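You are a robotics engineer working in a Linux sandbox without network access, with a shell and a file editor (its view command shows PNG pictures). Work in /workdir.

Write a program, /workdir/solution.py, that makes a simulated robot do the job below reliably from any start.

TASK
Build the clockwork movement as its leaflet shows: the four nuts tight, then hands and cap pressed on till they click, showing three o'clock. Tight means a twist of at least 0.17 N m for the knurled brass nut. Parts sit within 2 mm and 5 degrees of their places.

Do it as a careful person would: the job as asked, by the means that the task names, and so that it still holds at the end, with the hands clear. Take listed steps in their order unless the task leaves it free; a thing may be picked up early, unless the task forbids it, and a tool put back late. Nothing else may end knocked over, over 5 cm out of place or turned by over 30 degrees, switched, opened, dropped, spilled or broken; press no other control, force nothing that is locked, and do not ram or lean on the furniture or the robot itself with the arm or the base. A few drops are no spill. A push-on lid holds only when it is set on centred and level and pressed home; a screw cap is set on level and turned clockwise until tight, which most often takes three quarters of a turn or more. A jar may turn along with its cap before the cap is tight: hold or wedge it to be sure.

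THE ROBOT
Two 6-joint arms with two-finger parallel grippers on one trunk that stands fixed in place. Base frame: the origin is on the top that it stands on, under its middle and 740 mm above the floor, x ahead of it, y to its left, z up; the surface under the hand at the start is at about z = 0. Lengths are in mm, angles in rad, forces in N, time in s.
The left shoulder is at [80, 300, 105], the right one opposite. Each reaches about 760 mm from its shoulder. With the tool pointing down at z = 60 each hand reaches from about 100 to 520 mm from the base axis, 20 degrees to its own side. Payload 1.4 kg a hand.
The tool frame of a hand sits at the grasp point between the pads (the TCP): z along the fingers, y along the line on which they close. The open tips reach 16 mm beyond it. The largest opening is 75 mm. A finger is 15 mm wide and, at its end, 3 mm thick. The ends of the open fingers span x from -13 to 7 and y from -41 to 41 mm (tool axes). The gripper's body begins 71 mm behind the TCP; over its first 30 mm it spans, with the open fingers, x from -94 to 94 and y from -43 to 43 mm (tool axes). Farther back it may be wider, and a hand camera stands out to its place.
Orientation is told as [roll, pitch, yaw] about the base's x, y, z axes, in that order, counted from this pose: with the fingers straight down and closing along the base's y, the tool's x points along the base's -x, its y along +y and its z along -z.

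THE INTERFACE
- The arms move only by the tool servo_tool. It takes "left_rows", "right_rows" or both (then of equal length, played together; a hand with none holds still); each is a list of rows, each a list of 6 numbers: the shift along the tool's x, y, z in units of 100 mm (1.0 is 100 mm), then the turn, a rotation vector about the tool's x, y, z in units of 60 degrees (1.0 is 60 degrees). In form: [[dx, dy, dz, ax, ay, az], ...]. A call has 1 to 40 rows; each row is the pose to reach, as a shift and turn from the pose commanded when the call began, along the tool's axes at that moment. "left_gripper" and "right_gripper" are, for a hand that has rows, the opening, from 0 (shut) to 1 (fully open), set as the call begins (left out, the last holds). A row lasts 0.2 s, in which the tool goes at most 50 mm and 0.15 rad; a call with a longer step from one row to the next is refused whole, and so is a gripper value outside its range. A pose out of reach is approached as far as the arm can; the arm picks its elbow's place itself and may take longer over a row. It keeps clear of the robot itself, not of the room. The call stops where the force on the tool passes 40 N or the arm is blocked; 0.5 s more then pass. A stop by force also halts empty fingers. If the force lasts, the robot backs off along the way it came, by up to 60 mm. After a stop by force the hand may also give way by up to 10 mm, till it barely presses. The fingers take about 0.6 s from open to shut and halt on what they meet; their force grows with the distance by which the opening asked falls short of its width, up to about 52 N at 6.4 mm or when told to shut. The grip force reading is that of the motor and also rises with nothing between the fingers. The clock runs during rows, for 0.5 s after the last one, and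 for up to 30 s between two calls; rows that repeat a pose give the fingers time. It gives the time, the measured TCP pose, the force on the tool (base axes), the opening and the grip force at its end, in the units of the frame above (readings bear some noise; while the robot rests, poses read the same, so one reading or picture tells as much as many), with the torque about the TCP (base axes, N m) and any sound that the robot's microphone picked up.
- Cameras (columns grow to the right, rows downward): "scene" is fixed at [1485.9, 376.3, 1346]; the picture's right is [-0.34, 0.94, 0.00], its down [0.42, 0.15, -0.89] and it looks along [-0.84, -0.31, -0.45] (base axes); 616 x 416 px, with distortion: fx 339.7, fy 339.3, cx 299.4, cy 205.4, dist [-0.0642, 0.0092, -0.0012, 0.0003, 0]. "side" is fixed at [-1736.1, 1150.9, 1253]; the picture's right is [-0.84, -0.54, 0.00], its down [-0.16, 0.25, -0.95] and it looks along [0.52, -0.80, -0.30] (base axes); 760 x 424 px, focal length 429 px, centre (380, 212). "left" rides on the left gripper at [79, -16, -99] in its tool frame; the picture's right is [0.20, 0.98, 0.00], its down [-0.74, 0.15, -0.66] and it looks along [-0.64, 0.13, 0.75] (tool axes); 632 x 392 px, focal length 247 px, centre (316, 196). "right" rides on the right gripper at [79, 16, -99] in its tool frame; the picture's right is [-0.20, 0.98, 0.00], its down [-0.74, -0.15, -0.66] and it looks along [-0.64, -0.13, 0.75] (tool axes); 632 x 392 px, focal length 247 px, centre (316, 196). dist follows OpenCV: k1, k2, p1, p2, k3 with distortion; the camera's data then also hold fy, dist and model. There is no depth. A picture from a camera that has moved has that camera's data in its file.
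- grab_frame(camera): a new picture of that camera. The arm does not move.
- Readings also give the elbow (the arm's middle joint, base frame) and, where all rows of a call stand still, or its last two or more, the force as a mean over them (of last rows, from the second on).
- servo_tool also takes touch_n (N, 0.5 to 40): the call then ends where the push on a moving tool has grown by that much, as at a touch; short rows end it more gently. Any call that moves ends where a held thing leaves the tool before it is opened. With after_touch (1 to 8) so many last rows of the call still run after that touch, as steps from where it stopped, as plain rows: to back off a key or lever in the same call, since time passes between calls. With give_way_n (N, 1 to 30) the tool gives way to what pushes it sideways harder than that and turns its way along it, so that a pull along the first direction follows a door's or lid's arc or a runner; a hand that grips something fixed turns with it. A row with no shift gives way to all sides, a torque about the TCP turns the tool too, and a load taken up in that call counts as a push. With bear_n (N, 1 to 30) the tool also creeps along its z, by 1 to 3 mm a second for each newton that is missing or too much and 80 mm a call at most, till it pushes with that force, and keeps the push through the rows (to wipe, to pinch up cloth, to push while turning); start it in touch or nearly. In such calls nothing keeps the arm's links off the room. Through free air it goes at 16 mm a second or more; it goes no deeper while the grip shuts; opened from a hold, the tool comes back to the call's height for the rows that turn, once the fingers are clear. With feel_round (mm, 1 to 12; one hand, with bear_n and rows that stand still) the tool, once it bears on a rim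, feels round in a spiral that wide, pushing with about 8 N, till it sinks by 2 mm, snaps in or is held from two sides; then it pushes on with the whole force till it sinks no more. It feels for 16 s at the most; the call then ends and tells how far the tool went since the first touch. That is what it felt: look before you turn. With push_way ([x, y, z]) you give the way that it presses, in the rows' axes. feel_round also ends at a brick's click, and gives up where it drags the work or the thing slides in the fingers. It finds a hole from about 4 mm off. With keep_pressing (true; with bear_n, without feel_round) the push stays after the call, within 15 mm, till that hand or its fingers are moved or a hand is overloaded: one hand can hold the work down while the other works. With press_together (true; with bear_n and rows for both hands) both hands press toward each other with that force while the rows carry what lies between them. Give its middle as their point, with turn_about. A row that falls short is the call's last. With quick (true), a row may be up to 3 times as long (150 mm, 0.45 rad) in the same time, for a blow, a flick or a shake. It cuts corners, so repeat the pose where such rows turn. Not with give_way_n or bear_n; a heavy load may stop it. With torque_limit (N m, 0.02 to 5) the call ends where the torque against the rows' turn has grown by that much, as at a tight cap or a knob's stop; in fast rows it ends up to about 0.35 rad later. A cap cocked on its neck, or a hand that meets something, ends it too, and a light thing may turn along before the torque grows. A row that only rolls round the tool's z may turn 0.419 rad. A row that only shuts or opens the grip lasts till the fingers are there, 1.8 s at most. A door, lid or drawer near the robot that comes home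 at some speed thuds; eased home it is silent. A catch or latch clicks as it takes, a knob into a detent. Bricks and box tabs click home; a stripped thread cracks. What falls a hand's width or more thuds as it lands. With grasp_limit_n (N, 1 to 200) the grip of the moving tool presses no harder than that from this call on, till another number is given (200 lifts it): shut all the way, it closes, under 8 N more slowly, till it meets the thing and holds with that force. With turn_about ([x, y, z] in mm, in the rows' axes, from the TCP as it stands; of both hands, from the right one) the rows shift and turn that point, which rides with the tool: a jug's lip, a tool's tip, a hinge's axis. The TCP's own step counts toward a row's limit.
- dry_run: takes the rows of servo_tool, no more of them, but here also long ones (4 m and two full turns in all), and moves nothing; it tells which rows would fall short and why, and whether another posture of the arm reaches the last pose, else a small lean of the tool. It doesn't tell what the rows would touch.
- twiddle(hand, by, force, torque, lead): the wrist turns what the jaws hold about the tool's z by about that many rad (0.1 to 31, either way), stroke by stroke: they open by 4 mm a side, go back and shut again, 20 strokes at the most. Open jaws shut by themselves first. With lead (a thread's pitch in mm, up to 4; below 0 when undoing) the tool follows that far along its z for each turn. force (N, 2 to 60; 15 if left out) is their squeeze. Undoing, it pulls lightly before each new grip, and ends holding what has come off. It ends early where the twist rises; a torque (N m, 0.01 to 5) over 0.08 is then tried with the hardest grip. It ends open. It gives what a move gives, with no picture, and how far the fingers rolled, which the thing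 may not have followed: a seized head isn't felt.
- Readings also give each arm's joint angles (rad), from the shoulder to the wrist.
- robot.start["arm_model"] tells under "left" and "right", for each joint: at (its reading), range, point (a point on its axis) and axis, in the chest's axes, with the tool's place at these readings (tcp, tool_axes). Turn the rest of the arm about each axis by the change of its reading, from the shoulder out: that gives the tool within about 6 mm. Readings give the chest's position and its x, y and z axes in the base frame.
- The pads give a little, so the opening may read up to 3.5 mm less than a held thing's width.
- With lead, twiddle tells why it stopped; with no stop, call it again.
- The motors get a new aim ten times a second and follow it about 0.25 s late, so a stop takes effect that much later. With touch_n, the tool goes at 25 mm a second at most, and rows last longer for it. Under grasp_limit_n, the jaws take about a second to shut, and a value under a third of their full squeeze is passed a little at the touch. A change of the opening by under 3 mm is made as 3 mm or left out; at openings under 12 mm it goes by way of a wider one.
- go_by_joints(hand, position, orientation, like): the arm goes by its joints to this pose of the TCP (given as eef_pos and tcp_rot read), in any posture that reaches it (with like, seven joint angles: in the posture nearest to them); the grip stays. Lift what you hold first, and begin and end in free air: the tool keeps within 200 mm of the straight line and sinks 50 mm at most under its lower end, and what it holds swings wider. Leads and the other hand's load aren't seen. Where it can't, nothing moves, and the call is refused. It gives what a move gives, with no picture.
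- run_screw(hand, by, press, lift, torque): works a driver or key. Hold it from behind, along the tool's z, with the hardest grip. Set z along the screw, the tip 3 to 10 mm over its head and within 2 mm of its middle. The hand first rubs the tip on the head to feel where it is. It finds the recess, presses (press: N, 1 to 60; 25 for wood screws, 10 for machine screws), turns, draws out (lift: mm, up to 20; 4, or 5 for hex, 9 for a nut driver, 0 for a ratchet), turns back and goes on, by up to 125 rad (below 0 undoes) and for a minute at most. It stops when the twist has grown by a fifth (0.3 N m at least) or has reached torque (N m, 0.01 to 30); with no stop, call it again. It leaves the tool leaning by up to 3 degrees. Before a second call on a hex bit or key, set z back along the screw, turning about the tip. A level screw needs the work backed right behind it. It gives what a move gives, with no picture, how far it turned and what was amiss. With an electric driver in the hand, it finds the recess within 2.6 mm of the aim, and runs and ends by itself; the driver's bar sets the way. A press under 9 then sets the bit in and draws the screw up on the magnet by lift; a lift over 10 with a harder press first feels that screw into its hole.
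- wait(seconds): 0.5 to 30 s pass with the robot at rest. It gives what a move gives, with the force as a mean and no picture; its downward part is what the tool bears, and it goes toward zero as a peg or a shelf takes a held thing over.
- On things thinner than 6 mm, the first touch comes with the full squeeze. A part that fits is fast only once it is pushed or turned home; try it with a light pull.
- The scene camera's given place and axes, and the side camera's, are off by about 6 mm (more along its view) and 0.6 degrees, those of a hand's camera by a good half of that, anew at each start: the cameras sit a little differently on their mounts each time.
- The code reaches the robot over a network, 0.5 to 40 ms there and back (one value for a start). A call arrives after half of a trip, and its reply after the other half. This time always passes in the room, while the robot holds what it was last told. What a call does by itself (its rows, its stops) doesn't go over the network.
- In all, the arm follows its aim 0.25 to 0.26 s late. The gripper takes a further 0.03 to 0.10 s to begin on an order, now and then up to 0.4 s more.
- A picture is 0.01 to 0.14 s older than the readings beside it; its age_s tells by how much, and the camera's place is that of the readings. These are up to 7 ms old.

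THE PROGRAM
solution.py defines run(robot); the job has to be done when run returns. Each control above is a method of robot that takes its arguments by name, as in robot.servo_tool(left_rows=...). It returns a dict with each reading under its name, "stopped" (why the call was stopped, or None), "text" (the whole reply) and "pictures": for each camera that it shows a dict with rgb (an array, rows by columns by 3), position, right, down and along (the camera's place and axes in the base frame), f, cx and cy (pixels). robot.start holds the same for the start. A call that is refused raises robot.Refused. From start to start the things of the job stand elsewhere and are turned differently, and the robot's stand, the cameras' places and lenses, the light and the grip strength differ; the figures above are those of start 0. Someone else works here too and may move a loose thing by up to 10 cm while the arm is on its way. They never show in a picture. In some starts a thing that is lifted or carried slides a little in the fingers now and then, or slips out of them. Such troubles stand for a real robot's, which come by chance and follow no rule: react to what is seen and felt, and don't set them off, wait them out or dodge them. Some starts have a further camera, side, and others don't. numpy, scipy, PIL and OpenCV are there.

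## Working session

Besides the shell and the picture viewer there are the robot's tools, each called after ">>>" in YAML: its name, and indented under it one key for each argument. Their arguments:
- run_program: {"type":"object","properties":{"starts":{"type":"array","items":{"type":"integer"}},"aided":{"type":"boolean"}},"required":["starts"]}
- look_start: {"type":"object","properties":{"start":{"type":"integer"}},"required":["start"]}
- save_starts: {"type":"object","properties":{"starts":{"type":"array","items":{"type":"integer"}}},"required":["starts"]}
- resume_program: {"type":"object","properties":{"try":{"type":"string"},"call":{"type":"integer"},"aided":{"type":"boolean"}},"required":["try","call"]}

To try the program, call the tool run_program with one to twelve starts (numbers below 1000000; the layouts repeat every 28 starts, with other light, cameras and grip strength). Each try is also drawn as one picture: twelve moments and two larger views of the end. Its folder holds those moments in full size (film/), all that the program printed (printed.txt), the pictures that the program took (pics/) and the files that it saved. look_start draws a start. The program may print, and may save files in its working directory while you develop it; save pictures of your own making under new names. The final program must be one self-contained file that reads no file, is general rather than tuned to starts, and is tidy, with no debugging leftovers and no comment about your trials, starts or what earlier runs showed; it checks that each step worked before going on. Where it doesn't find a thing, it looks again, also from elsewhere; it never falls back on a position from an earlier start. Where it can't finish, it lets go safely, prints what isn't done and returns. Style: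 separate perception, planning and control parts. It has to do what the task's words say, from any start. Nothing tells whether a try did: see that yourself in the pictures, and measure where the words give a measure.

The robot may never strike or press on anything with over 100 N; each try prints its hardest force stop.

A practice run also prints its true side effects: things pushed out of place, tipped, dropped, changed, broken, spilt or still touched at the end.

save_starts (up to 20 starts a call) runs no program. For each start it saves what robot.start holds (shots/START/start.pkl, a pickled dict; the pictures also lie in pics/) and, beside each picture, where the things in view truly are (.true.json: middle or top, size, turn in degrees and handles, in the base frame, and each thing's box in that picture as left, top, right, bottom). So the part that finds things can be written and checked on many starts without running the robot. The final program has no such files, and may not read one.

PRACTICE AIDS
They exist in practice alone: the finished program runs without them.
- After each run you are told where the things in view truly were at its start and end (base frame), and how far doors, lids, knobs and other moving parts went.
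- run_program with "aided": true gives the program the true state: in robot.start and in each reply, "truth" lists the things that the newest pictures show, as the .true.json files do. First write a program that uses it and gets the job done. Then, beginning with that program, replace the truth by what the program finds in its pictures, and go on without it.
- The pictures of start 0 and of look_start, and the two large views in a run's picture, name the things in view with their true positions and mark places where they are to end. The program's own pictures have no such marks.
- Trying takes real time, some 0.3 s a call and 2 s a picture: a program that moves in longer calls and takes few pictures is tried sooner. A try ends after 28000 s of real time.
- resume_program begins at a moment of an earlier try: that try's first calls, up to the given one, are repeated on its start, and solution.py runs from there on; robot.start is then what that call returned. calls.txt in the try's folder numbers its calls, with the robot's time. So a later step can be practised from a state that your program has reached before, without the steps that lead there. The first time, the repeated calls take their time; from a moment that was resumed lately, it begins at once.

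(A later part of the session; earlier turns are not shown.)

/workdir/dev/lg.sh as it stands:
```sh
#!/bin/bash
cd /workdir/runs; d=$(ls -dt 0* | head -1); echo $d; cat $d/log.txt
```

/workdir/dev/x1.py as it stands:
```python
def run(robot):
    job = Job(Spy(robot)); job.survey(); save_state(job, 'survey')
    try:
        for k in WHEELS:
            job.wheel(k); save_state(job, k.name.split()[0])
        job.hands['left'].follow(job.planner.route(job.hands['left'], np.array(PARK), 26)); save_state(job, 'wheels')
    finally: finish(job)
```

```bash
/workdir/dev/lg.sh | cut -c1-260
```

```text
018_start8
  up 168 t 296.1 [  0.6  -0.0   6.2 | -0.4  -0.7   2.2] F [ 1.5 -1.4  4. ] w 23.3 None []
  start 168 t 296.1 tip [-0.2 -0.   9.3] yaw 0.58 F [ 1.5 -1.4  4. ] M [0.06 0.08 0.  ] w 23.3 None []
  turned 169 t 299.4 tip [-1.1 -0.7  9.9] yaw -1.19 F [ 0.7 -1.7  2.7] M [-0.01  0.19  0.03] w 23.3 None []
  back 171 t 305.2 tip [-1.1  0.6 10.1] yaw 1.19 F [ 1.9 -1.4  0.7] M [0.02 0.01 0.  ] w 34.4 None []
  shut 172 t 306.5 tip [-0.8  0.7 10.1] yaw 1.20 F [ 0.5 -1.4 -0.1] M [0.11 0.02 0.01] w 23.7 None []
  turned 173 t 310.9 tip [-0.4  0.3  9.9] yaw -1.19 F [ 0.3 -2.7  2.4] M [ 0.08 -0.05  0.06] w 23.7 None []
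  back 175 t 316.5 tip [-1.3  1.4 10.3] yaw 1.19 F [ 0.  -0.7  0. ] M [-0.01 -0.01 -0.04] w 33.7 None []
   nut seen [ -0.0   0.6   8.1 | -0.5   0.4  37.2] 0.63
  shut 177 t 318.1 tip [-1.1  0.3 10.2] yaw 1.20 F [0.5 0.3 0. ] M [-0.01 -0.03 -0.05] w 23.7 None []
  turned 178 t 322.4 tip [-0.6  0.7 10.1] yaw -1.19 F [-0.1  0.4  2. ] M [-0.13 -0.16  0.04] w 23.7 None []
  back 180 t 328.1 tip [-1.1  0.8 10.5] yaw 1.19 F [ 1.4 -0.9  0. ] M [ 0.01  0.02 -0.03] w 34.4 None []
  shut 181 t 329.4 tip [-0.6  0.7 10.5] yaw 1.20 F [ 0.8 -0.9  0. ] M [0.05 0.02 0.03] w 23.7 None []
  turned 182 t 333.7 tip [-0.6  0.1 10.4] yaw -1.19 F [ 0.5 -2.7  3.1] M [0.05 0.22 0.05] w 23.7 None []
  back 184 t 339.3 tip [-0.8  0.4 11.9] yaw 1.19 F [ 1.8 -1.8  0.9] M [ 0.06 -0.04 -0.02] w 33.7 None []
   nut seen [ -0.1   0.6   7.8 | -0.5   0.4  37.2] 0.61
  shut 186 t 341.2 tip [-1.   0.8 11.5] yaw 1.20 F [ 0.3 -1.7  0.1] M [ 0.02 -0.01 -0.01] w 23.7 None []
  turned 187 t 345.6 tip [-0.6  0.3 11.7] yaw -1.19 F [ 2.7 -2.8  4.2] M [0.17 0.31 0.05] w 23.7 None []
  back 189 t 351.2 tip [-0.4  0.7 12.1] yaw 1.20 F [-1.   0.6 -0.5] M [-0.01 -0.05 -0.03] w 33.7 None []
  shut 190 t 352.5 tip [-0.5  0.6 11.9] yaw 1.20 F [-0.2 -1.   0. ] M [0.04 0.02 0.  ] w 23.3 None []
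  turned 191 t 356.8 tip [-1.   0.2 11.9] yaw -1.19 F [ 0.6 -0.7  2.6] M [0.06 0.1  0.05] w 23.3 None []
  back 193 t 362.4 tip [-0.8  1.  13.1] yaw 1.19 F [ 0.8 -0.9  0.3] M [ 0.01  0.04 -0.02] w 34.4 None []
   nut seen [ -0.2   0.7   7.3 | -0.3   0.1  37.2] 0.57
  shut 195 t 363.9 tip [-1.   0.5 13. ] yaw 1.20 F [-0.2 -1.4  0.5] M [ 0.03  0.04 -0.04] w 23.7 None []
  turned 196 t 368.3 tip [-0.4  0.8 13. ] yaw -1.19 F [ 1.6 -2.5  2. ] M [0.07 0.01 0.03] w 23.7 None []
  back 198 t 373.9 tip [-0.8  0.1 13.8] yaw 1.19 F [ 0.9 -2.4  0.9] M [ 0.05  0.   -0.01] w 33.7 None []
  shut 199 t 375.2 tip [-0.7  0.6 13.6] yaw 1.19 F [ 0.  -1.2  0.6] M [ 0.15  0.   -0.04] w 23.3 None []
  turned 200 t 379.5 tip [-0.7  0.4 13.3] yaw -1.19 F [0.4 0.5 2.1] M [-0.02  0.    0.1 ] w 23.3 None []
  back 202 t 385.2 tip [-0.4  0.4 13.8] yaw 1.20 F [ 0.5 -0.9  0.1] M [ 0.02  0.   -0.04] w 34.0 None []
   nut seen [ -0.4   1.1   6.3 | -0.3   0.3  37.4] 0.6
  shut 204 t 386.7 tip [-0.6  1.  13.5] yaw 1.20 F [-0.3  0.   0.2] M [-0.03  0.01  0.01] w 23.7 None []
  turned 205 t 391.0 tip [-1.   0.2 13.4] yaw -1.19 F [-0.5  1.9 -0.8] M [-0.1   0.11  0.06] w 23.7 None []
  back 207 t 396.7 tip [-0.5  0.1 13.6] yaw 1.20 F [ 0.5 -0.1  0.2] M [ 0.01 -0.02 -0.03] w 33.7 None []
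  shut 208 t 398.0 tip [-0.6  0.6 13.7] yaw 1.20 F [-0.3 -0.6  0.1] M [ 0.05 -0.05 -0.01] w 23.3 None []
  turned 209 t 402.3 tip [-0.6  0.9 13.4] yaw -1.18 F [0.6 1.4 0.1] M [-0.11 -0.07  0.06] w 23.3 None []
  back 211 t 407.9 tip [-0.4  0.4 13.3] yaw 1.19 F [ 1.1 -2.   0.9] M [ 0.05 -0.01 -0.03] w 34.0 None []
   nut seen [ -0.2   1.0   5.6 | -0.1   0.6  37.2] 0.58
  shut 213 t 409.5 tip [-0.7  0.5 12.7] yaw 1.20 F [ 0.6 -0.7  0.2] M [-0.03 -0.01  0.02] w 23.7 None []
  turned 214 t 413.8 tip [-0.7 -0.1 12.7] yaw -1.19 F [ 1.9 -0.7  2.5] M [0.08 0.21 0.03] w 23.7 None []
  back 216 t 419.4 tip [-0.5  0.3 12.9] yaw 1.20 F [ 0.1  0.  -0.1] M [ 0.03 -0.02 -0.05] w 33.7 None []
  shut 217 t 420.7 tip [-0.4  0.8 12.9] yaw 1.20 F [ 0.2 -1.   0.2] M [ 0.16  0.07 -0.06] w 23.3 None []
  turned 218 t 425.1 tip [-1.1 -0.5 12.8] yaw -1.19 F [ 1.8 -3.5  2.8] M [0.23 0.2  0.07] w 23.3 None []
  back 220 t 430.7 tip [-1.2  0.2 13. ] yaw 1.20 F [ 1.9 -1.  -0.4] M [ 0.   -0.03 -0.03] w 34.0 None []
   nut seen [ -0.8   0.2   5.7 | -0.1   0.7  37.5] 0.6
  shut 222 t 432.2 tip [-1.3  0.6 12.7] yaw 1.20 F [-0.2 -2.  -0.4] M [ 0.18  0.03 -0.01] w 23.7 None []
```

```bash
cd /workdir/dev; wc -l src/* x_job.py x1.py x2.py hook.py; cat mk.sh; cat src/00_head.py src/10_shape.py src/15_parts.py
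```

```text
   88 src/00_head.py
  142 src/10_shape.py
  199 src/15_parts.py
  226 src/20_fit.py
   79 src/30_arm.py
  154 src/35_world.py
  197 src/40_scene.py
  140 src/45_plan.py
  129 src/50_hand.py
  105 x_job.py
    7 x1.py
   27 x2.py
   50 hook.py
 1543 total
#!/bin/bash
# usage: mk.sh [extra files]  -> builds solution.py
cd /workdir/dev; python - "$@" <<'P'
import sys,glob
parts=[open(f).read().strip('\n') for f in sorted(glob.glob('src/*.py'))+sys.argv[1:]]
open('/workdir/solution.py','w').write('\n\n\n'.join(parts)+'\n')
P
"""Builds the clockwork movement with two soft arms and their hand cameras.

Perception fits edge models of the parts to the hand cameras' pictures and, from the
same fits, learns how far each arm truly is from its readings. Planning picks grips
and paths that the arms can reach. Control moves in closed loop and seats each part
by feel. Lengths are in mm, angles in rad, forces in N; poses are 4 x 4 matrices.
"""
from dataclasses import dataclass

import cv2
import numpy as np
from scipy.spatial import ConvexHull
from scipy.spatial.transform import Rotation

# =============================================================================
# Geometry
# =============================================================================

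X, Y, Z = np.eye(3)
TOOL_DOWN = np.diag([-1.0, 1.0, -1.0])


def unit(v):
    return v / np.maximum(np.linalg.norm(v, axis=-1, keepdims=True), 1e-12)


def skew(v):
    return np.array([[0, -v[2], v[1]], [v[2], 0, -v[0]], [-v[1], v[0], 0]])


def turn(rotvec):
    angle = np.linalg.norm(rotvec)
    k = skew(rotvec / max(angle, 1e-12))
    return np.eye(3) + np.sin(angle) * k + (1 - np.cos(angle)) * k @ k


def rotvec(matrix):
    return cv2.Rodrigues(np.ascontiguousarray(matrix))[0].ravel()


def wrap(angle, period=2 * np.pi):
    return (angle + period / 2) % period - period / 2


def pose(position=(0, 0, 0), rotation=np.eye(3)):
    result = np.eye(4)
    result[:3, :3], result[:3, 3] = rotation, position
    return result


def flat(x, y, z, yaw=0.0):
    return pose((x, y, z), turn(Z * yaw))


def inverse(frame):
    return pose(-frame[:3, :3].T @ frame[:3, 3], frame[:3, :3].T)


def carry(frame, points):
    return np.asarray(points, float) @ frame[:3, :3].T + frame[:3, 3]


def nudged(frame, twist):
    """The pose shifted by twist[:3] and turned about its own origin by twist[3:]."""
    return pose(frame[:3, 3] + twist[:3], turn(twist[3:]) @ frame[:3, :3])


def shifted(frame, shift):
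    return pose(frame[:3, 3] + shift, frame[:3, :3])


def twist_between(start, end):
    return np.r_[end[:3, 3] - start[:3, 3], rotvec(end[:3, :3] @ start[:3, :3].T)]


def yaw_of(frame):
    return np.arctan2(frame[1, 0] - frame[0, 1], frame[0, 0] + frame[1, 1])


def tilt_of(frame):
    return np.arccos(np.clip(frame[2, 2], -1, 1))


def spread(shift, angle):
    """Covariance of a twist from its standard deviations (one or three of each)."""
    return np.diag(np.r_[np.broadcast_to(shift, 3), np.broadcast_to(angle, 3)] ** 2)


# =============================================================================
# Perception: shapes of the parts
# =============================================================================

class Shape:
    """A part as sampled edges, upright round rods and solids that hide what is behind."""

    def __init__(self, step=3.0):
        self.step = step
        self.edges = np.zeros((0, 12))   # point, tangent, normals of the two faces
        self.rods = np.zeros((0, 5))     # x, y, z, radius, slope of the radius
        self.drums = np.zeros((0, 5))    # x, y, radius, foot, top
        self.blocks = np.zeros((0, 7))   # x, y, half length, half width, yaw, foot, top

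    def add_edges(self, points, tangents, face_a, face_b):
        columns = np.broadcast_arrays(points, tangents, face_a, face_b)
        self.edges = np.r_[self.edges, np.concatenate(columns, axis=1)]

    def line(self, start, end, face_a, face_b):
        start, end = np.array(start, float), np.array(end, float)
        count = max(1, round(np.linalg.norm(end - start) / self.step))
        share = (np.arange(count)[:, None] + 0.5) / count
        self.add_edges(start + (end - start) * share, unit(end - start), face_a, face_b)

    def outline(self, corners, top=None, foot=None):
        """Upper and lower edges of a polygon: anticlockwise for a body, else a hole."""
        for a, b in zip(corners, [*corners[1:], corners[0]]):
            outward = unit(np.array([b[1] - a[1], a[0] - b[0], 0.0]))
            for z, face in ((top, Z), (foot, -Z)):
                if z is not None:
                    self.line((*a, z), (*b, z), outward, face)

    def circle(self, radius, z, face=Z, at=(0, 0), hole=False):
        count = max(12, round(2 * np.pi * radius / self.step))
        angles = np.arange(count) * 2 * np.pi / count
        radial = np.c_[np.cos(angles), np.sin(angles), np.zeros(count)]
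        self.add_edges(np.r_[at, z] + radius * radial, np.cross(Z, radial),
                       face if hole else radial, face)

    def rod(self, profile, at=(0, 0)):
        """Sides of a turned piece, given as (z, radius) from its foot upwards."""
        for (z0, r0), (z1, r1) in zip(profile, profile[1:]):
            count = max(2, round((z1 - z0) / self.step))
            share = (np.arange(count) + 0.5) / count
            rows = np.broadcast_arrays(*at, z0 + (z1 - z0) * share, r0 + (r1 - r0) * share,
                                       (r1 - r0) / (z1 - z0))
            self.rods = np.r_[self.rods, np.transpose(rows)]
            self.drum((r0 + r1) / 2, z0, z1, at)

    def cylinder(self, radius, foot, top, at=(0, 0), bore=None):
        self.rod([(foot, radius), (top, radius)], at)
        self.circle(radius, top, Z, at)
        self.circle(radius, foot, -Z, at)
        if bore:
            self.circle(bore, top, Z, at, hole=True)

    def drum(self, radius, foot, top, at=(0, 0)):
        self.drums = np.r_[self.drums, [[*at, radius, foot, top]]]

    def block(self, half, foot, top, at=(0, 0), yaw=0.0):
        self.blocks = np.r_[self.blocks, [[*at, *half, yaw, foot, top]]]

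    def bar(self, start, end, width, foot, top):
        start, end = np.array(start, float), np.array(end, float)
        way = end - start
        self.block((np.linalg.norm(way) / 2, width / 2), foot, top, (start + end) / 2,
                   np.arctan2(way[1], way[0]))

    def ring(self, inner, outer, foot, top, pieces=16):
        middle = (inner + outer) / 2
        for k in range(pieces):
            angles = (k + np.array([-0.05, 1.05])) * 2 * np.pi / pieces
            self.bar(*polar(middle, angles), outer - inner - 0.6, foot, top)

    def distance(self, points):
        """From each point (in the part's frame) to the nearest solid; below 0 inside."""
        points, drums, blocks = points[..., None, :], self.drums, self.blocks

        def gap(*sides):
            sides = np.array(sides)
            return np.linalg.norm(np.maximum(sides, 0), axis=0) + np.minimum(sides.max(0), 0)

        z = points[..., 2]
        to_drums = gap(np.linalg.norm(points[..., :2] - drums[:, :2], axis=-1) - drums[:, 2],
                       np.maximum(drums[:, 3] - z, z - drums[:, 4]))
        dx, dy = points[..., 0] - blocks[:, 0], points[..., 1] - blocks[:, 1]
        cos, sin = np.cos(blocks[:, 4]), np.sin(blocks[:, 4])
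        to_blocks = gap(np.abs(dx * cos + dy * sin) - blocks[:, 2],
                        np.abs(dy * cos - dx * sin) - blocks[:, 3],
                        np.maximum(blocks[:, 5] - z, z - blocks[:, 6]))
        return np.concatenate([to_drums, to_blocks], axis=-1).min(-1)

    def contours(self, eye):
        """Points and tangents of the edges that face an eye (in the part's frame)."""
        sight = unit(eye - self.edges[:, :3])
        facing = np.maximum((sight * self.edges[:, 6:9]).sum(1),
                            (sight * self.edges[:, 9:]).sum(1)) > 0.05
        points, tangents = [self.edges[facing, :3]], [self.edges[facing, 3:6]]
        offset = eye - self.rods[:, :3]
        radius, slope = self.rods[:, 3], self.rods[:, 4]
        cosine = (radius + slope * offset[:, 2]) / (np.hypot(offset[:, 0], offset[:, 1]) + 1e-9)
        seen = np.abs(cosine) < 0.95
        for side in (-1, 1):
            angle = np.arctan2(offset[seen, 1], offset[seen, 0]) + side * np.arccos(cosine[seen])
            radial = np.c_[np.cos(angle), np.sin(angle), np.zeros(len(angle))]
            points.append(self.rods[seen, :3] + radius[seen, None] * radial)
            tangents.append(unit(Z + slope[seen, None] * radial))
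        return np.concatenate(points), np.concatenate(tangents)

    def hides(self, points, eye, grow):
        """Which points (in the part's frame) lie behind its solids, grown by so much."""
        way = (eye - points)[:, None, :] + 1e-9
        start = points[:, None, :]

        def slab(origin, speed, low, high):
            a, b = (low - grow - origin) / speed, (high + grow - origin) / speed
            return np.minimum(a, b), np.maximum(a, b)

        enter, leave = slab(start[..., 2], way[..., 2], self.drums[:, 3], self.drums[:, 4])
        offset, level = start[..., :2] - self.drums[:, :2], way[..., :2]
        nearest = -(offset * level).sum(-1) / (level ** 2).sum(-1)
        enter, leave = np.maximum(enter, 0), np.minimum(leave, 1)
        closest = offset + np.clip(nearest, enter, leave)[..., None] * level
        hidden = ((enter < leave) & (np.linalg.norm(closest, axis=-1) < self.drums[:, 2] + grow))
        blocks = self.blocks
        enter, leave = slab(start[..., 2], way[..., 2], blocks[:, 5], blocks[:, 6])
        offset = start[..., :2] - blocks[:, :2]
        for half, yaw in ((blocks[:, 2], blocks[:, 4]), (blocks[:, 3], blocks[:, 4] + np.pi / 2)):
            axis = np.c_[np.cos(yaw), np.sin(yaw)]
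            near, far = slab((offset * axis).sum(-1), (level * axis).sum(-1), -half, half)
            enter, leave = np.maximum(enter, near), np.minimum(leave, far)
        return hidden.any(1) | (np.maximum(enter, 0) < np.minimum(leave, 1)).any(1)


def rectangle(half_x, half_y, at=(0, 0)):
    return [(at[0] + sx * half_x, at[1] + sy * half_y)
            for sx, sy in ((1, 1), (-1, 1), (-1, -1), (1, -1))]



def polar(radius, angle):
    return radius * np.stack([np.cos(angle), np.sin(angle)], axis=-1)
# The kit. Each part's frame lies under its middle hole as it is to be fitted:
# x toward XII, z up. Heights of places are counted from the table.

PLATE_TOP, PIN_TOP, ARBOR_TOP = 21.0, 74.0, 118.0
PILLAR_TOP, STUD_TOP, FRAME_THICKNESS = 76.3, 93.0, 3.0
PINS = {"great wheel": (-48.8, 0), "minute wheel": (0, 0), "small wheel": (27.7, 27.25),
        "escape wheel": (48, 0), "anchor": (82, 0)}
STUDS = rectangle(80, 52)
TUBE_RADIUS, TUBE_LENGTH = 6.3, 54.0


def back_plate_shape():
    shape = Shape(5.0)
    shape.outline(rectangle(108, 78), foot=0.5)
    shape.outline(rectangle(107, 76.6), top=17.5)
    shape.outline(rectangle(96, 65), top=PLATE_TOP)
    shape.block((108, 78), 0, 16.5)
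    shape.block((96, 65), 10, PLATE_TOP)
    shape.step = 3.5
    for at in PINS.values():
        top = ARBOR_TOP if at == (0, 0) else PIN_TOP
        shape.rod([(PLATE_TOP + 1, 2.4), (top - 4, 2.4), (top - 1, 1.5)], at)
    for at in STUDS:
        shape.rod([(PLATE_TOP, 7.8), (39.6, 4.1), (48.3, 6.9), (60.9, 4.2), (PILLAR_TOP, 8)], at)
        shape.circle(7.8, PLATE_TOP, -Z, at)
        shape.circle(8, PILLAR_TOP, Z, at)
        shape.cylinder(2.6, PILLAR_TOP, STUD_TOP, at)
    return shape


def tube_shape(bare_from, bare_to):
    """The steel tube of a wheel or the anchor, covered between these heights."""
    shape = Shape(2.0)
    shape.rod([(0, TUBE_RADIUS), (bare_to, TUBE_RADIUS)])
    shape.rod([(bare_from, TUBE_RADIUS), (TUBE_LENGTH - 0.5, TUBE_RADIUS)])
    shape.circle(TUBE_RADIUS, 0, -Z)
    shape.circle(TUBE_RADIUS - 0.2, TUBE_LENGTH)
    shape.circle(2.45, TUBE_LENGTH, hole=True)
    shape.drum(TUBE_RADIUS, 0, TUBE_LENGTH)
    return shape


def wheel_shape(spokes, inner, outer, top, barrel=0.0):
    shape = tube_shape(top + 4, max(top - 16, 2))
    collar, half_spoke = 9.5, 2.1
    shape.circle(collar, top + 0.9)
    shape.drum(collar, top - 3, top + 1)
    shape.drum(barrel, 0, top - 4)
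    shape.ring(inner, outer, top - 3, top)
    shape.step = 3.0
    shape.circle(outer, top)
    for first in np.arange(spokes) * 2 * np.pi / spokes - np.pi / 2:
        def arc(radius, count):
            inset = np.arcsin(half_spoke / radius)
            return polar(radius, first + np.linspace(inset, 2 * np.pi / spokes - inset, count))
        window = [arc(collar, 2)[0], *arc(inner, 8), arc(collar, 2)[1]]
        for a, b in zip(window, window[1:]):
            shape.line((*a, top), (*b, top), Z, Z)
        shape.bar(polar(8, first), polar(inner, first), 2 * half_spoke, top - 3, top)
    return shape


def anchor_shape():
    foot, top = 32.5, 36.9
    shape = tube_shape(top, foot)
    arm = [(2, 6.9), (-9.1, 28), (-23.6, 25.6), (-29.6, 21.2), (-12.7, 22.7), (-3.6, 5.5)]
    for side in (1, -1):
        shape.outline([(x, side * y) for x, y in arm][::side], top, foot)
        shape.bar((-0.5, side * 5), (-10.5, side * 25.3), 4.8, foot, top)
        shape.bar((-10.5, side * 25.3), (-26, side * 23), 4, foot, top)
    return shape


def front_plate_shape():
    shape, top = Shape(4.5), FRAME_THICKNESS
    for side in (1, -1):
        shape.outline(rectangle(89, 8, (0, side * 52)), top, 0)
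        shape.block((89, 8), 0, top, (0, side * 52))
        shape.block((7, 44), 0, top, (side * 80, 0))
        for z, face in ((top, Z), (0, -Z)):
            shape.line((side * 87, -44, z), (side * 87, 44, z), X * side, face)
            for half in (1, -1):
                shape.line((side * 73, half * 5, z), (side * 73, half * 44, z), -X * side, face)
                shape.line((side * 6, half * 9, z), (side * 6, half * 44, z), X * side, face)
                shape.line((side * 9, half * 5, z), (side * 73, half * 5, z), Y * half, face)
        shape.rod([(top, 2), (10, 2)], (0, side * 52))
    shape.block((73, 5), 0, top)
    shape.block((6, 44), 0, top)
    for at in STUDS:
        shape.circle(3.3, top, Z, at, hole=True)
    shape.step = 2.5
    shape.cylinder(10.2, top, 13.8, bore=2.55)
    return shape


def dial_shape():
    inner, outer, foot, top = 41.6, 62.0, 8.5, 11.0
    shape = Shape(5.0)
    shape.circle(outer, top)
    shape.circle(outer, foot, -Z)
    shape.circle(inner, top, hole=True)
    shape.ring(inner, outer, foot, top, pieces=20)
    shape.step = 1.2
    for side in (1, -1):
        shape.line((62.5, side * 7.4, 10.6), (71, side * 0.8, 10.6), Z, Z)
        shape.drum(5.4, 0, foot, (0, side * 52))
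        shape.drum(3.5, 0, foot, (side * 52, 0))
    return shape


def hand_shape(hub, neck, widest, half_width, length):
    shape, level = Shape(1.5), 2.0
    shape.cylinder(hub, 0, 8, bore=2.25)
    side = [(hub, 1.6), (neck, 1.7), (widest, half_width), (length, 0.2)]
    for a, b in zip(side, side[1:]):
        for sign in (1, -1):
            shape.line((a[0], sign * a[1], level), (b[0], sign * b[1], level), Z, Z)
    shape.bar((0, 0), (length - 3, 0), 3.2, level - 1, level)
    shape.bar((widest - 2, 0), (widest + 4, 0), 1.4 * half_width, level - 1, level)
    return shape


def nut_shape():
    shape = Shape(1.5)
    shape.cylinder(12.1, 3.2, 13, bore=2.9)
    return shape


def cap_shape():
    shape = Shape(1.2)
    shape.rod([(0, 6.75), (8.8, 6.75), (10.1, 6.45)])
    shape.circle(6.75, 0, -Z)
    shape.circle(6.45, 10.1)
    return shape


@dataclass(eq=False)
class Kind:
    name: str
    shape: Shape
    colour: str
    face: float          # height of the face by which it is found
    rest: float          # height at which it waits
    symmetry: int        # like positions in a turn; 0 for a round part

    def __post_init__(self):
        self.skin = self.shape.edges[::max(1, len(self.shape.edges) // 70), :3]
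        self.radius = np.linalg.norm(self.shape.edges[:, :2], axis=1).max()
        self.height = max(self.shape.drums[:, 4].max(), self.shape.edges[:, 2].max())
        self.bulk = np.hypot(self.radius, self.height)
        balls = np.r_[self.shape.rods[:, :4], self.shape.edges[:, :4] * [1, 1, 1, 0]]
        self.balls = balls[np.unique(np.rint(balls / 3.5), axis=0, return_index=True)[1]]


BACK_PLATE = Kind("back plate", back_plate_shape(), "brass", PLATE_TOP, 0, 1)
WHEELS = [Kind("great wheel", wheel_shape(6, 35, 40.2, 15, barrel=19), "brass", 15, 10, 6),
          Kind("minute wheel", wheel_shape(5, 25, 30.2, 22), "brass", 22, 10, 5),
          Kind("small wheel", wheel_shape(4, 20, 25.2, 29), "brass", 29, 10, 4),
          Kind("escape wheel", wheel_shape(3, 14, 17.6, 36), "brass", 36, 10, 3),
          Kind("anchor", anchor_shape(), "blue", 36.9, 10, 1)]
FRONT_PLATE = Kind("front plate", front_plate_shape(), "brass", FRAME_THICKNESS, 14, 2)
DIAL = Kind("dial", dial_shape(), "white", 11, 0, 1)
NUT = Kind("nut", nut_shape(), "brass", 13, 0, 0)
HOUR_HAND = Kind("hour hand", hand_shape(7.8, 26, 30, 5.8, 41.3), "blue", 2, 0, 1)
MINUTE_HAND = Kind("minute hand", hand_shape(6.8, 43.5, 47, 3.1, 58.5), "blue", 2, 0, 1)
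CAP = Kind("cap", cap_shape(), "brass", 10, 0, 0)
KIT = [BACK_PLATE, FRONT_PLATE, DIAL, *WHEELS, MINUTE_HAND, HOUR_HAND, NUT, NUT, NUT, NUT, CAP]

# The gripper in its tool frame. A finger's sections, from the tip: z, x of the side
# toward the camera, x of the far side, and y of its two faces from half the opening.
FINGER = [(14.3, 6.2, -5.6, 0.0, 2.5), (-12.5, 6.2, -29.0, 0.6, 7.3), (-48.0, 6.2, -61.0, 3.0, 22.1)]
FULL_OPENING, TIP = 75.0, 15.5


def finger_corners(opening, side):
    """Per section: the inner and outer corner toward the camera, then the far ones."""
    return np.array([[(x, side * (opening / 2 + y), z)
                      for x, y in ((near, inner), (near, outer), (far, inner + 3), (far, inner))]
                     for z, near, far, inner, outer in FINGER])


def open_fingers_shape(opening):
    shape = Shape(2.0)
    for side in (1, -1):
        tip, knee, root = finger_corners(opening, side)
        for a, b in ((tip[0], tip[1]), (tip[0], tip[3]), (tip[1], knee[1]), (tip[3], knee[3]),
                     (knee[1], root[1]), (knee[3], (knee[3] + root[3]) / 2)):
            shape.line(a, b, X, X)
    return shape


def gripper_hulls(opening):
    """Convex pieces of the gripper that its own camera sees."""
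    hulls = [np.array([(x, y, z) for x in (-40, 14) for z in (-56, -95)
                       for y in np.array([-1, 1]) * max(opening / 2 + 26, 33)])]
    for side in (1, -1):
        tip, knee, root = finger_corners(opening, side)
        hulls += [np.r_[tip, knee], np.r_[knee, root], np.r_[root, root + (0, side * 3, -14)]]
    return hulls
```

```bash
cd /workdir/dev; cat src/20_fit.py src/30_arm.py src/35_world.py
```

```text
# =============================================================================
# Perception: fitting a shape to a picture
# =============================================================================

ORIENTATIONS = 8


class Picture:
    """A hand camera's picture with its colour edges, sorted by their direction."""

    def __init__(self, data):
        self.focal, self.centre = data["f"], np.array([data["cx"], data["cy"]]) - 0.5
        self.rgb = np.ascontiguousarray(data["rgb"][..., :3])
        if "dist" in data:
            def lens(focal_y):
                return np.array([[self.focal, 0, self.centre[0]],
                                 [0, focal_y, self.centre[1]], [0, 0, 1]])
            self.rgb = cv2.undistort(self.rgb, lens(data["fy"]), np.array(data["dist"]),
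                                     None, lens(self.focal))
        self.height, self.width = self.rgb.shape[:2]
        self.lab = cv2.cvtColor(self.rgb.astype(np.float32) / 255, cv2.COLOR_RGB2LAB)
        smooth = cv2.GaussianBlur(self.lab * np.float32([1, 1.2, 1.2]), (0, 0), 0.6)
        self.slope_x = cv2.Scharr(smooth, cv2.CV_32F, 1, 0) / 32
        self.slope_y = cv2.Scharr(smooth, cv2.CV_32F, 0, 1) / 32
        self.blind = np.zeros((self.height, self.width), np.uint8)
        self.evidence_maps = {}

    def project(self, points):
        depth = np.maximum(points[..., 2:], 1.0)
        return points[..., :2] / depth * self.focal + self.centre

    def sees(self, pixels, margin=4):
        column, row = np.moveaxis(np.rint(pixels).astype(int), -1, 0)
        inside = ((column >= margin) & (column < self.width - margin)
                  & (row >= margin) & (row < self.height - margin))
        return inside & (self.blind[row * inside, column * inside] == 0)

    def read(self, image, pixels):
        grid = np.asarray(pixels, np.float32)
        values = cv2.remap(image, grid.reshape(len(grid), -1, 2), None, cv2.INTER_CUBIC,
                           borderMode=cv2.BORDER_REPLICATE)
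        return values.reshape(grid.shape[:-1] + image.shape[2:])

    @staticmethod
    def edge_strength(slope_x, slope_y, nx, ny):
        """Colour change across an edge, less part of the change along it."""
        across = np.linalg.norm(slope_x * nx + slope_y * ny, axis=-1)
        along = np.linalg.norm(slope_y * nx - slope_x * ny, axis=-1)
        return np.maximum(across - 0.8 * along, 0)

    def evidence(self, pixels, normals, blur):
        """How well edges with these normals are borne out within about `blur` pixels."""
        if blur not in self.evidence_maps:
            maps = []
            for angle in np.arange(ORIENTATIONS) * np.pi / ORIENTATIONS:
                strength = self.edge_strength(self.slope_x, self.slope_y,
                                              np.float32(np.cos(angle)), np.float32(np.sin(angle)))
                level = strength ** 2 / (strength ** 2 + 9)
                size = 2 * (blur // 2) + 1
                level = cv2.dilate(level, np.ones((size, size)))
                maps.append(cv2.GaussianBlur(level, (0, 0), 0.6 * blur))
            maps = np.array(maps)
            maps -= 0.5 * maps.mean(0)
            self.evidence_maps[blur] = maps
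        angle = np.arctan2(normals[..., 1], normals[..., 0])
        layer = np.rint(angle * ORIENTATIONS / np.pi).astype(int) % ORIENTATIONS
        column, row = np.moveaxis(np.rint(pixels).astype(int), -1, 0)
        return self.evidence_maps[blur][layer, row.clip(0, self.height - 1),
                                        column.clip(0, self.width - 1)]

    def edges_near(self, pixels, normals, reach):
        """Offsets along the normals, and strengths, of the edges near some pixels."""
        offsets = np.arange(-reach, reach + 0.1, 0.5)
        grid = pixels[:, None] + offsets[:, None] * normals[:, None]
        sideways = (normals[:, ::-1] * [-1, 1])[:, None]
        slopes = [sum(self.read(image, grid + k * sideways) for k in (-1, 0, 1)) / 3
                  for image in (self.slope_x, self.slope_y)]
        strength = self.edge_strength(*slopes, normals[:, :1, None], normals[:, 1:, None])
        before, here, after = strength[:, :-2], strength[:, 1:-1], strength[:, 2:]
        peak = (here > before) & (here >= after)
        fine = 0.25 * (after - before) / np.maximum(2 * here - before - after, 1e-6)
        return offsets[1:-1] + fine * peak, peak * here ** 2 / (here ** 2 + 4)


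@dataclass
class Outline:
    """The visible edge points of a shape at one pose, as a picture shows them."""
    pixels: np.ndarray
    normals: np.ndarray
    motion: np.ndarray   # change of each pixel with the shape's twist


@dataclass
class Fit:
    """A shape's fitted pose, and its twist from the expected one as the filter takes it."""
    frame: np.ndarray
    information: np.ndarray
    pull: np.ndarray     # information times twist
    support: float       # share of the visible edge points that the picture bears out
    count: int

    def blur(self, noise):
        damping = np.linalg.inv(np.eye(6) + self.information @ noise)
        self.information, self.pull = damping @ self.information, damping @ self.pull

    def surprise(self, doubt):
        """The squared distance from the expectation, in standard deviations."""
        information = self.information + np.linalg.inv(spread(30, 0.3))
        twist = np.linalg.solve(information, self.pull)
        return twist @ np.linalg.solve(np.eye(6) + information @ doubt, self.pull)


def visible_points(picture, camera, shape, frame, others):
    eye = carry(inverse(frame), camera[:3, 3])
    local, tangents = shape.contours(eye)
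    points, tangents = carry(frame, local), tangents @ frame[:3, :3].T
    seen = carry(inverse(camera), points)
    keep = (seen[:, 2] > 25) & picture.sees(picture.project(seen))
    keep[keep] = ~shape.hides(local[keep], eye, -0.6)
    for other, other_frame in others:
        back = inverse(other_frame)
        keep[keep] = ~other.hides(carry(back, points[keep]), carry(back, camera[:3, 3]), -0.1)
    return points[keep], tangents[keep]


def trace(picture, camera, shape, frame, others=()):
    points, tangents = visible_points(picture, camera, shape, frame, others)
    seen = carry(inverse(camera), points)
    lens = np.zeros((len(seen), 2, 3))
    lens[:, 0, 0] = lens[:, 1, 1] = 1
    lens[:, :, 2] = -seen[:, :2] / seen[:, 2:]
    lens = (lens * picture.focal / seen[:, 2:, None]) @ camera[:3, :3].T
    along = unit(np.einsum("nij,nj->ni", lens, tangents))
    swing = np.cross((points - frame[:3, 3])[:, None], lens)
    return Outline(picture.project(seen), along[:, ::-1] * [1, -1],
                   np.concatenate([lens, swing], axis=2))


def rough_twist(picture, outline, covariance, reach):
    """The twist under the prior that best lays an outline on edges, by random search."""
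    rng = np.random.default_rng(0)
    some = rng.permutation(len(outline.pixels))[:260]
    pixels, normals, motion = outline.pixels[some], outline.normals[some], outline.motion[some]
    gram = np.einsum("nij,nik->jk", motion, motion) / len(some)
    prior = np.linalg.inv(covariance)
    scatter = np.linalg.inv(prior + gram / reach ** 2)
    best = np.zeros((1, 6))
    while True:
        size = np.sqrt(np.trace(gram @ scatter))
        blur = 1 if size < 3.5 else 2 if size < 7 else 4
        draws = rng.standard_normal((900, 6)) @ np.linalg.cholesky(scatter).T
        twists = np.r_[best, best[np.arange(900) % len(best)] + draws]
        moved = pixels + np.einsum("nij,kj->kni", motion, twists)
        score = 60 * picture.evidence(moved, normals, blur).mean(1)
        score -= 0.5 * np.einsum("ki,ij,kj->k", twists, prior, twists)
        best = twists[np.argsort(-score)[:12]]
        if size < 1.5:
            return best[0]
        scatter = np.linalg.inv(2 * np.linalg.inv(scatter) + 2 * gram / size ** 2)


def fit_shape(picture, camera, shape, frame, covariance, others=(), reach=10.0):
    """Refines a shape's pose, known to this covariance, on a picture's edges."""
    outline = trace(picture, camera, shape, frame, others)
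    if len(outline.pixels) < 10:
        return Fit(frame, np.zeros((6, 6)), np.zeros(6), 0.0, 0)
    prior = np.linalg.inv(covariance)
    fitted = nudged(frame, rough_twist(picture, outline, covariance, reach))
    for blur in (1.5, 1.0, 0.7, 0.6):
        outline = trace(picture, camera, shape, fitted, others)
        count = len(outline.pixels)
        if count < 10:
            return Fit(frame, np.zeros((6, 6)), np.zeros(6), 0.0, 0)
        offsets, strengths = picture.edges_near(outline.pixels, outline.normals, 2 + 1.5 * blur)
        slope = np.einsum("ni,nij->nj", outline.normals, outline.motion)
        trust = 1 / (0.4 ** 2 * (1 + count / 40))
        drift, step = twist_between(frame, fitted), np.zeros(6)
        for _ in range(6):
            match = strengths * np.exp(-0.5 * ((offsets - (slope @ step)[:, None]) / blur) ** 2)
            total = match.sum(1)
            weight = trust * total / (total + 0.25)
            target = (match * offsets).sum(1) / (total + 1e-9)
            information = slope.T @ (weight[:, None] * slope)
            pull = slope.T @ (weight * target) + information @ drift
            step = np.linalg.solve(information + prior, pull) - drift
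        fitted = nudged(fitted, step)
    return Fit(fitted, information, pull, float(match.max(1).mean()), count)


def dial_face(picture, camera, frame, angles):
    """The colours of the band of numerals at these angles, and whether they are in view."""
    radii = np.linspace(46.5, 54.5, 9)
    level = radii[:, None] * polar(1, angles)[..., None, :]
    points = np.concatenate([level, np.full(level.shape[:-1] + (1,), 11.0)], -1)
    pixels = picture.project(carry(inverse(camera) @ frame, points))
    return picture.read(picture.lab, pixels).mean(-2), picture.sees(pixels).all(-1)


def angle_of_twelve(picture, camera, frame):
    """Where the dial's red numeral lies from its assumed place, or None."""
    angles = np.radians(np.arange(-180, 180, 2))
    colours, seen = dial_face(picture, camera, frame, angles)
    if seen.sum() < 40:
        return None
    redness = (colours[:, 1] - np.median(colours[seen, 1])) * seen
    redness = sum(np.roll(redness, k) for k in range(-2, 3)) / 5
    return angles[redness.argmax()] if redness.max() > 6 else None


def turn_of_numerals(picture, camera, frame):
    """The dial's small turn from its assumed yaw, and from how many numerals."""
    window, offset, count = np.radians(np.arange(-10, 10.1, 0.5)), 0.0, 0
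    for _ in range(3):
        angles = offset + np.arange(12)[:, None] * np.pi / 6 + window
        colours, seen = dial_face(picture, camera, frame, angles)
        light = colours[seen.all(1), :, 0]
        paper = np.linspace(light[:, :5].max(1), light[:, -5:].max(1), len(window), axis=1)
        ink = np.maximum(paper - light - 1.5, 0)
        ink = ink[ink.max(1, initial=0) > 3]
        count = len(ink)
        if count < 3:
            return 0.0, 0
        offset += np.median(ink @ window / ink.sum(1))
    return offset, count


# =============================================================================
# The arms' linkage
# =============================================================================

class Linkage:
    """An arm as the robot's own model gives it. Works on many postures at once."""

    TURNING = [0, 1, 3, 4, 5, 6]
    MASSES = np.array([1.3, 0.9, 0.46, 0.35, 0.7])

    def __init__(self, start, side):
        model, chest = start["arm_model"][side], np.array(start["chest position"])
        self.at = np.array(model["at"])[self.TURNING]
        self.low, self.high = np.array(model["range"])[self.TURNING].T
        self.points = np.array(model["point"])[self.TURNING] + chest
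        self.axes = unit(np.array(model["axis"])[self.TURNING])
        axes = Rotation.from_matrix(np.transpose(model["tool_axes"])).as_matrix()
        self.tool = pose(np.array(model["tcp"]) + chest, axes)
        self.base = self.points[0, :2]

    def chain(self, joints):
        """The tool's pose, and a point on and the direction of each joint's axis."""
        angles = (np.asarray(joints) - self.at)[..., None, None]
        frame = np.broadcast_to(np.eye(4), angles.shape[:-3] + (4, 4))
        points, axes = [], []
        for k, (point, axis) in enumerate(zip(self.points, self.axes)):
            points.append(frame[..., :3, :3] @ point + frame[..., :3, 3])
            axes.append(frame[..., :3, :3] @ axis)
            cross, angle = skew(axis), angles[..., k, :, :]
            change = np.sin(angle) * cross + (1 - np.cos(angle)) * (cross @ cross)
            step = np.zeros(frame.shape)
            step[..., :3, :3], step[..., :3, 3] = change, -change @ point
            frame = frame + frame @ step
        return frame @ self.tool, np.stack(points, -2), np.stack(axes, -2)

    def tool_at(self, joints):
        return self.chain(joints)[0]

    def motion(self, joints):
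        """The tool's pose and its twist per unit of each joint (in columns)."""
        tool, points, axes = self.chain(joints)
        swing = np.cross(axes, tool[..., None, :3, 3] - points)
        return tool, np.swapaxes(np.concatenate([swing, axes], -1), -1, -2)

    def solve(self, targets, seed=None):
        """Joints for these tool poses and how far they are inside their ranges."""
        targets = np.asarray(targets)
        joints = np.array(np.broadcast_to(self.guess(targets) if seed is None else seed,
                                          targets.shape[:-2] + (6,)))
        scale = np.array([300.0] * 3 + [1.0] * 3)
        for _ in range(25):
            tool, motion = self.motion(joints)
            twist = np.cross(tool[..., :3, :3], targets[..., :3, :3], axis=-2).sum(-1) / 2
            error = np.concatenate([targets[..., :3, 3] - tool[..., :3, 3], twist], -1) / scale
            if np.abs(error).max() < 1e-6:
                break
            motion = motion / scale[:, None]
            back = np.swapaxes(motion, -1, -2)
            step = np.linalg.solve(back @ motion + 1e-4 * np.eye(6), back @ error[..., None])[..., 0]
            joints += step * np.minimum(1, 0.4 / (np.abs(step).max(-1, keepdims=True) + 1e-12))
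        margin = np.minimum(joints - self.low, self.high - joints).min(-1)
        return joints, np.where(np.abs(error).max(-1) < 1e-3, margin, -1.0)

    def guess(self, targets):
        offset = targets[..., :2, 3] - self.base
        bearing = np.arctan2(offset[..., 1], offset[..., 0])
        heading = np.arctan2(-targets[..., 0, 1], targets[..., 1, 1])
        joints = np.zeros(targets.shape[:-2] + (6,)) + (0, 0.3, 1.5, 1.1, np.pi / 2, 0)
        joints[..., 0] = bearing * self.axes[0, 2]
        joints[..., 5] = wrap(heading - bearing) * np.sign(self.axes[5, 2])
        return joints

    def loads(self, joints):
        """Rough torques (N m) of the arm's own weight on its joints."""
        tool, points, axes = self.chain(joints)
        middles = np.r_[(points[1:4] + points[2:5]) / 2, [points[5], carry(tool, (8, 0, -90))]]
        weights = -9.81e-3 * self.MASSES[:, None] * Z
        return np.array([0] + [np.cross(middles[k - 1:] - points[k], weights[k - 1:]).sum(0) @ axes[k]
                               for k in range(1, 6)])
# =============================================================================
# Perception: one estimate of the arms' errors and the parts' poses (a Kalman filter)
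# =============================================================================

def transport(origin, point):
    """Turns a twist about one point into the same twist about another."""
    matrix = np.eye(6)
    matrix[:3, 3:] = -skew(point - origin)
    return matrix


def axes_of(frame):
    return np.kron(np.eye(2), frame[:3, :3])


class Belief:
    """The joint covariance of all that is estimated; each owner has a slice of it."""

    def __init__(self):
        self.covariance = np.zeros((0, 0))
        self.owners = []

    def enrol(self, owner, covariance):
        size = len(self.covariance)
        owner.slot = slice(size, size + len(covariance))
        self.covariance = np.pad(self.covariance, (0, len(covariance)))
        self.covariance[owner.slot, owner.slot] = covariance
        self.owners.append(owner)

    def blank(self):
        return np.zeros((6, len(self.covariance)))

    def doubt(self, slopes):
        return slopes @ self.covariance @ slopes.T

    def redefine(self, slot, slopes, noise):
        """The errors in a slot become this mix of the present errors, plus noise."""
        rows, own = slopes @ self.covariance, self.doubt(slopes) + noise
        self.covariance[slot], self.covariance[:, slot] = rows, rows.T
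        self.covariance[slot, slot] = own

    def loosen(self, owner, noise):
        self.covariance[owner.slot, owner.slot] += noise

    def learn(self, slopes, information, pull):
        """Takes in a measured twist, given as its information and information * twist."""
        reach = self.covariance @ slopes.T
        gain = reach @ np.linalg.inv(np.eye(6) + information @ slopes @ reach)
        change = gain @ pull
        self.covariance -= gain @ information @ reach.T
        self.covariance = (self.covariance + self.covariance.T) / 2
        for owner in self.owners:
            owner.correct(change[owner.slot])
        return change


class Tool:
    """Where a tool truly is. Each joint has an offset, sags under load and wanders."""

    OFFSET = np.full(6, 0.03)
    SAG = np.radians([0, 0.04, 0.06, 0.4, 0.75, 0.3])
    SAG_DOUBT = np.radians([0.001, 0.04, 0.04, 0.25, 0.4, 0.5])
    WANDER = np.array([1.6, 1.2, 1.4, 2.0, 2.0, 2.5]) * 1e-3
    parent = None

    def __init__(self, belief, linkage):
        self.belief, self.linkage = belief, linkage
        self.errors = np.r_[np.zeros(6), self.SAG, np.zeros(6)]
        self.joints = linkage.at.copy()
        self.loads = linkage.loads(self.joints)
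        belief.enrol(self, np.diag(np.r_[self.OFFSET, self.SAG_DOUBT, self.WANDER] ** 2))

    def correct(self, change):
        self.errors += change

    def deviation(self, loads):
        return self.errors[:6] + self.errors[6:12] * loads + self.errors[12:]

    def follow(self, joints):
        """Takes a new reading; the wander is forgotten with the way that was gone."""
        kept = np.exp(-0.02 - np.linalg.norm(joints - self.joints) / 0.6)
        self.joints, self.loads = joints, self.linkage.loads(joints)
        slot, slopes = slice(self.slot.stop - 6, self.slot.stop), self.belief.blank()
        slopes[:, slot] = kept * np.eye(6)
        self.errors[12:] *= kept
        self.belief.redefine(slot, slopes, np.diag((1 - kept ** 2) * self.WANDER ** 2))

    def true_joints(self):
        return self.joints + self.deviation(self.loads)

    def as_read(self, true_joints):
        return true_joints - self.deviation(self.linkage.loads(true_joints))

    @property
    def frame(self):
        return self.linkage.tool_at(self.true_joints())

    def slopes(self):
        motion, slopes = self.linkage.motion(self.true_joints())[1], self.belief.blank()
        slopes[:, self.slot] = np.c_[motion, motion * self.loads, motion]
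        return slopes


class Body:
    """A part or a camera: on the table (no parent), on a tool or on another part."""

    def __init__(self, belief, kind, local, covariance, parent=None):
        self.belief, self.kind, self.local, self.parent = belief, kind, local, parent
        self.sightings = 0
        belief.enrol(self, covariance)

    def correct(self, change):
        self.local = nudged(self.local, change)

    @property
    def frame(self):
        return self.parent.frame @ self.local if self.parent else self.local

    def slopes(self):
        if self.parent is None:
            slopes = self.belief.blank()
            slopes[:, self.slot] = np.eye(6)
            return slopes
        base = self.parent.frame
        slopes = transport(base[:3, 3], (base @ self.local)[:3, 3]) @ self.parent.slopes()
        slopes[:, self.slot] += axes_of(base)
        return slopes

    def hand_over(self, parent, noise):
        """From now on it moves with another parent; the noise is in the room's axes."""
        frame, slopes, axes = self.frame, self.slopes(), np.eye(6)
        if parent:
            slopes, axes = relative_slopes(self, parent), axes_of(parent.frame).T
        self.parent, self.local = parent, inverse(parent.frame) @ frame if parent else frame
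        self.belief.redefine(self.slot, axes @ slopes, axes @ noise @ axes.T)

    def reset(self, parent, local, covariance):
        self.parent, self.local = parent, local
        self.belief.redefine(self.slot, self.belief.blank(), covariance)

    def state(self):
        return self.parent, self.local, self.belief.covariance.copy()

    def restore(self, state):
        self.parent, self.local, self.belief.covariance = state

    def loosen(self, noise):
        axes = axes_of(self.parent.frame).T if self.parent else np.eye(6)
        self.belief.loosen(self, axes @ noise @ axes.T)


def relative_slopes(body, other):
    """How the errors move a body as seen from another."""
    return body.slopes() - transport(other.frame[:3, 3], body.frame[:3, 3]) @ other.slopes()
```

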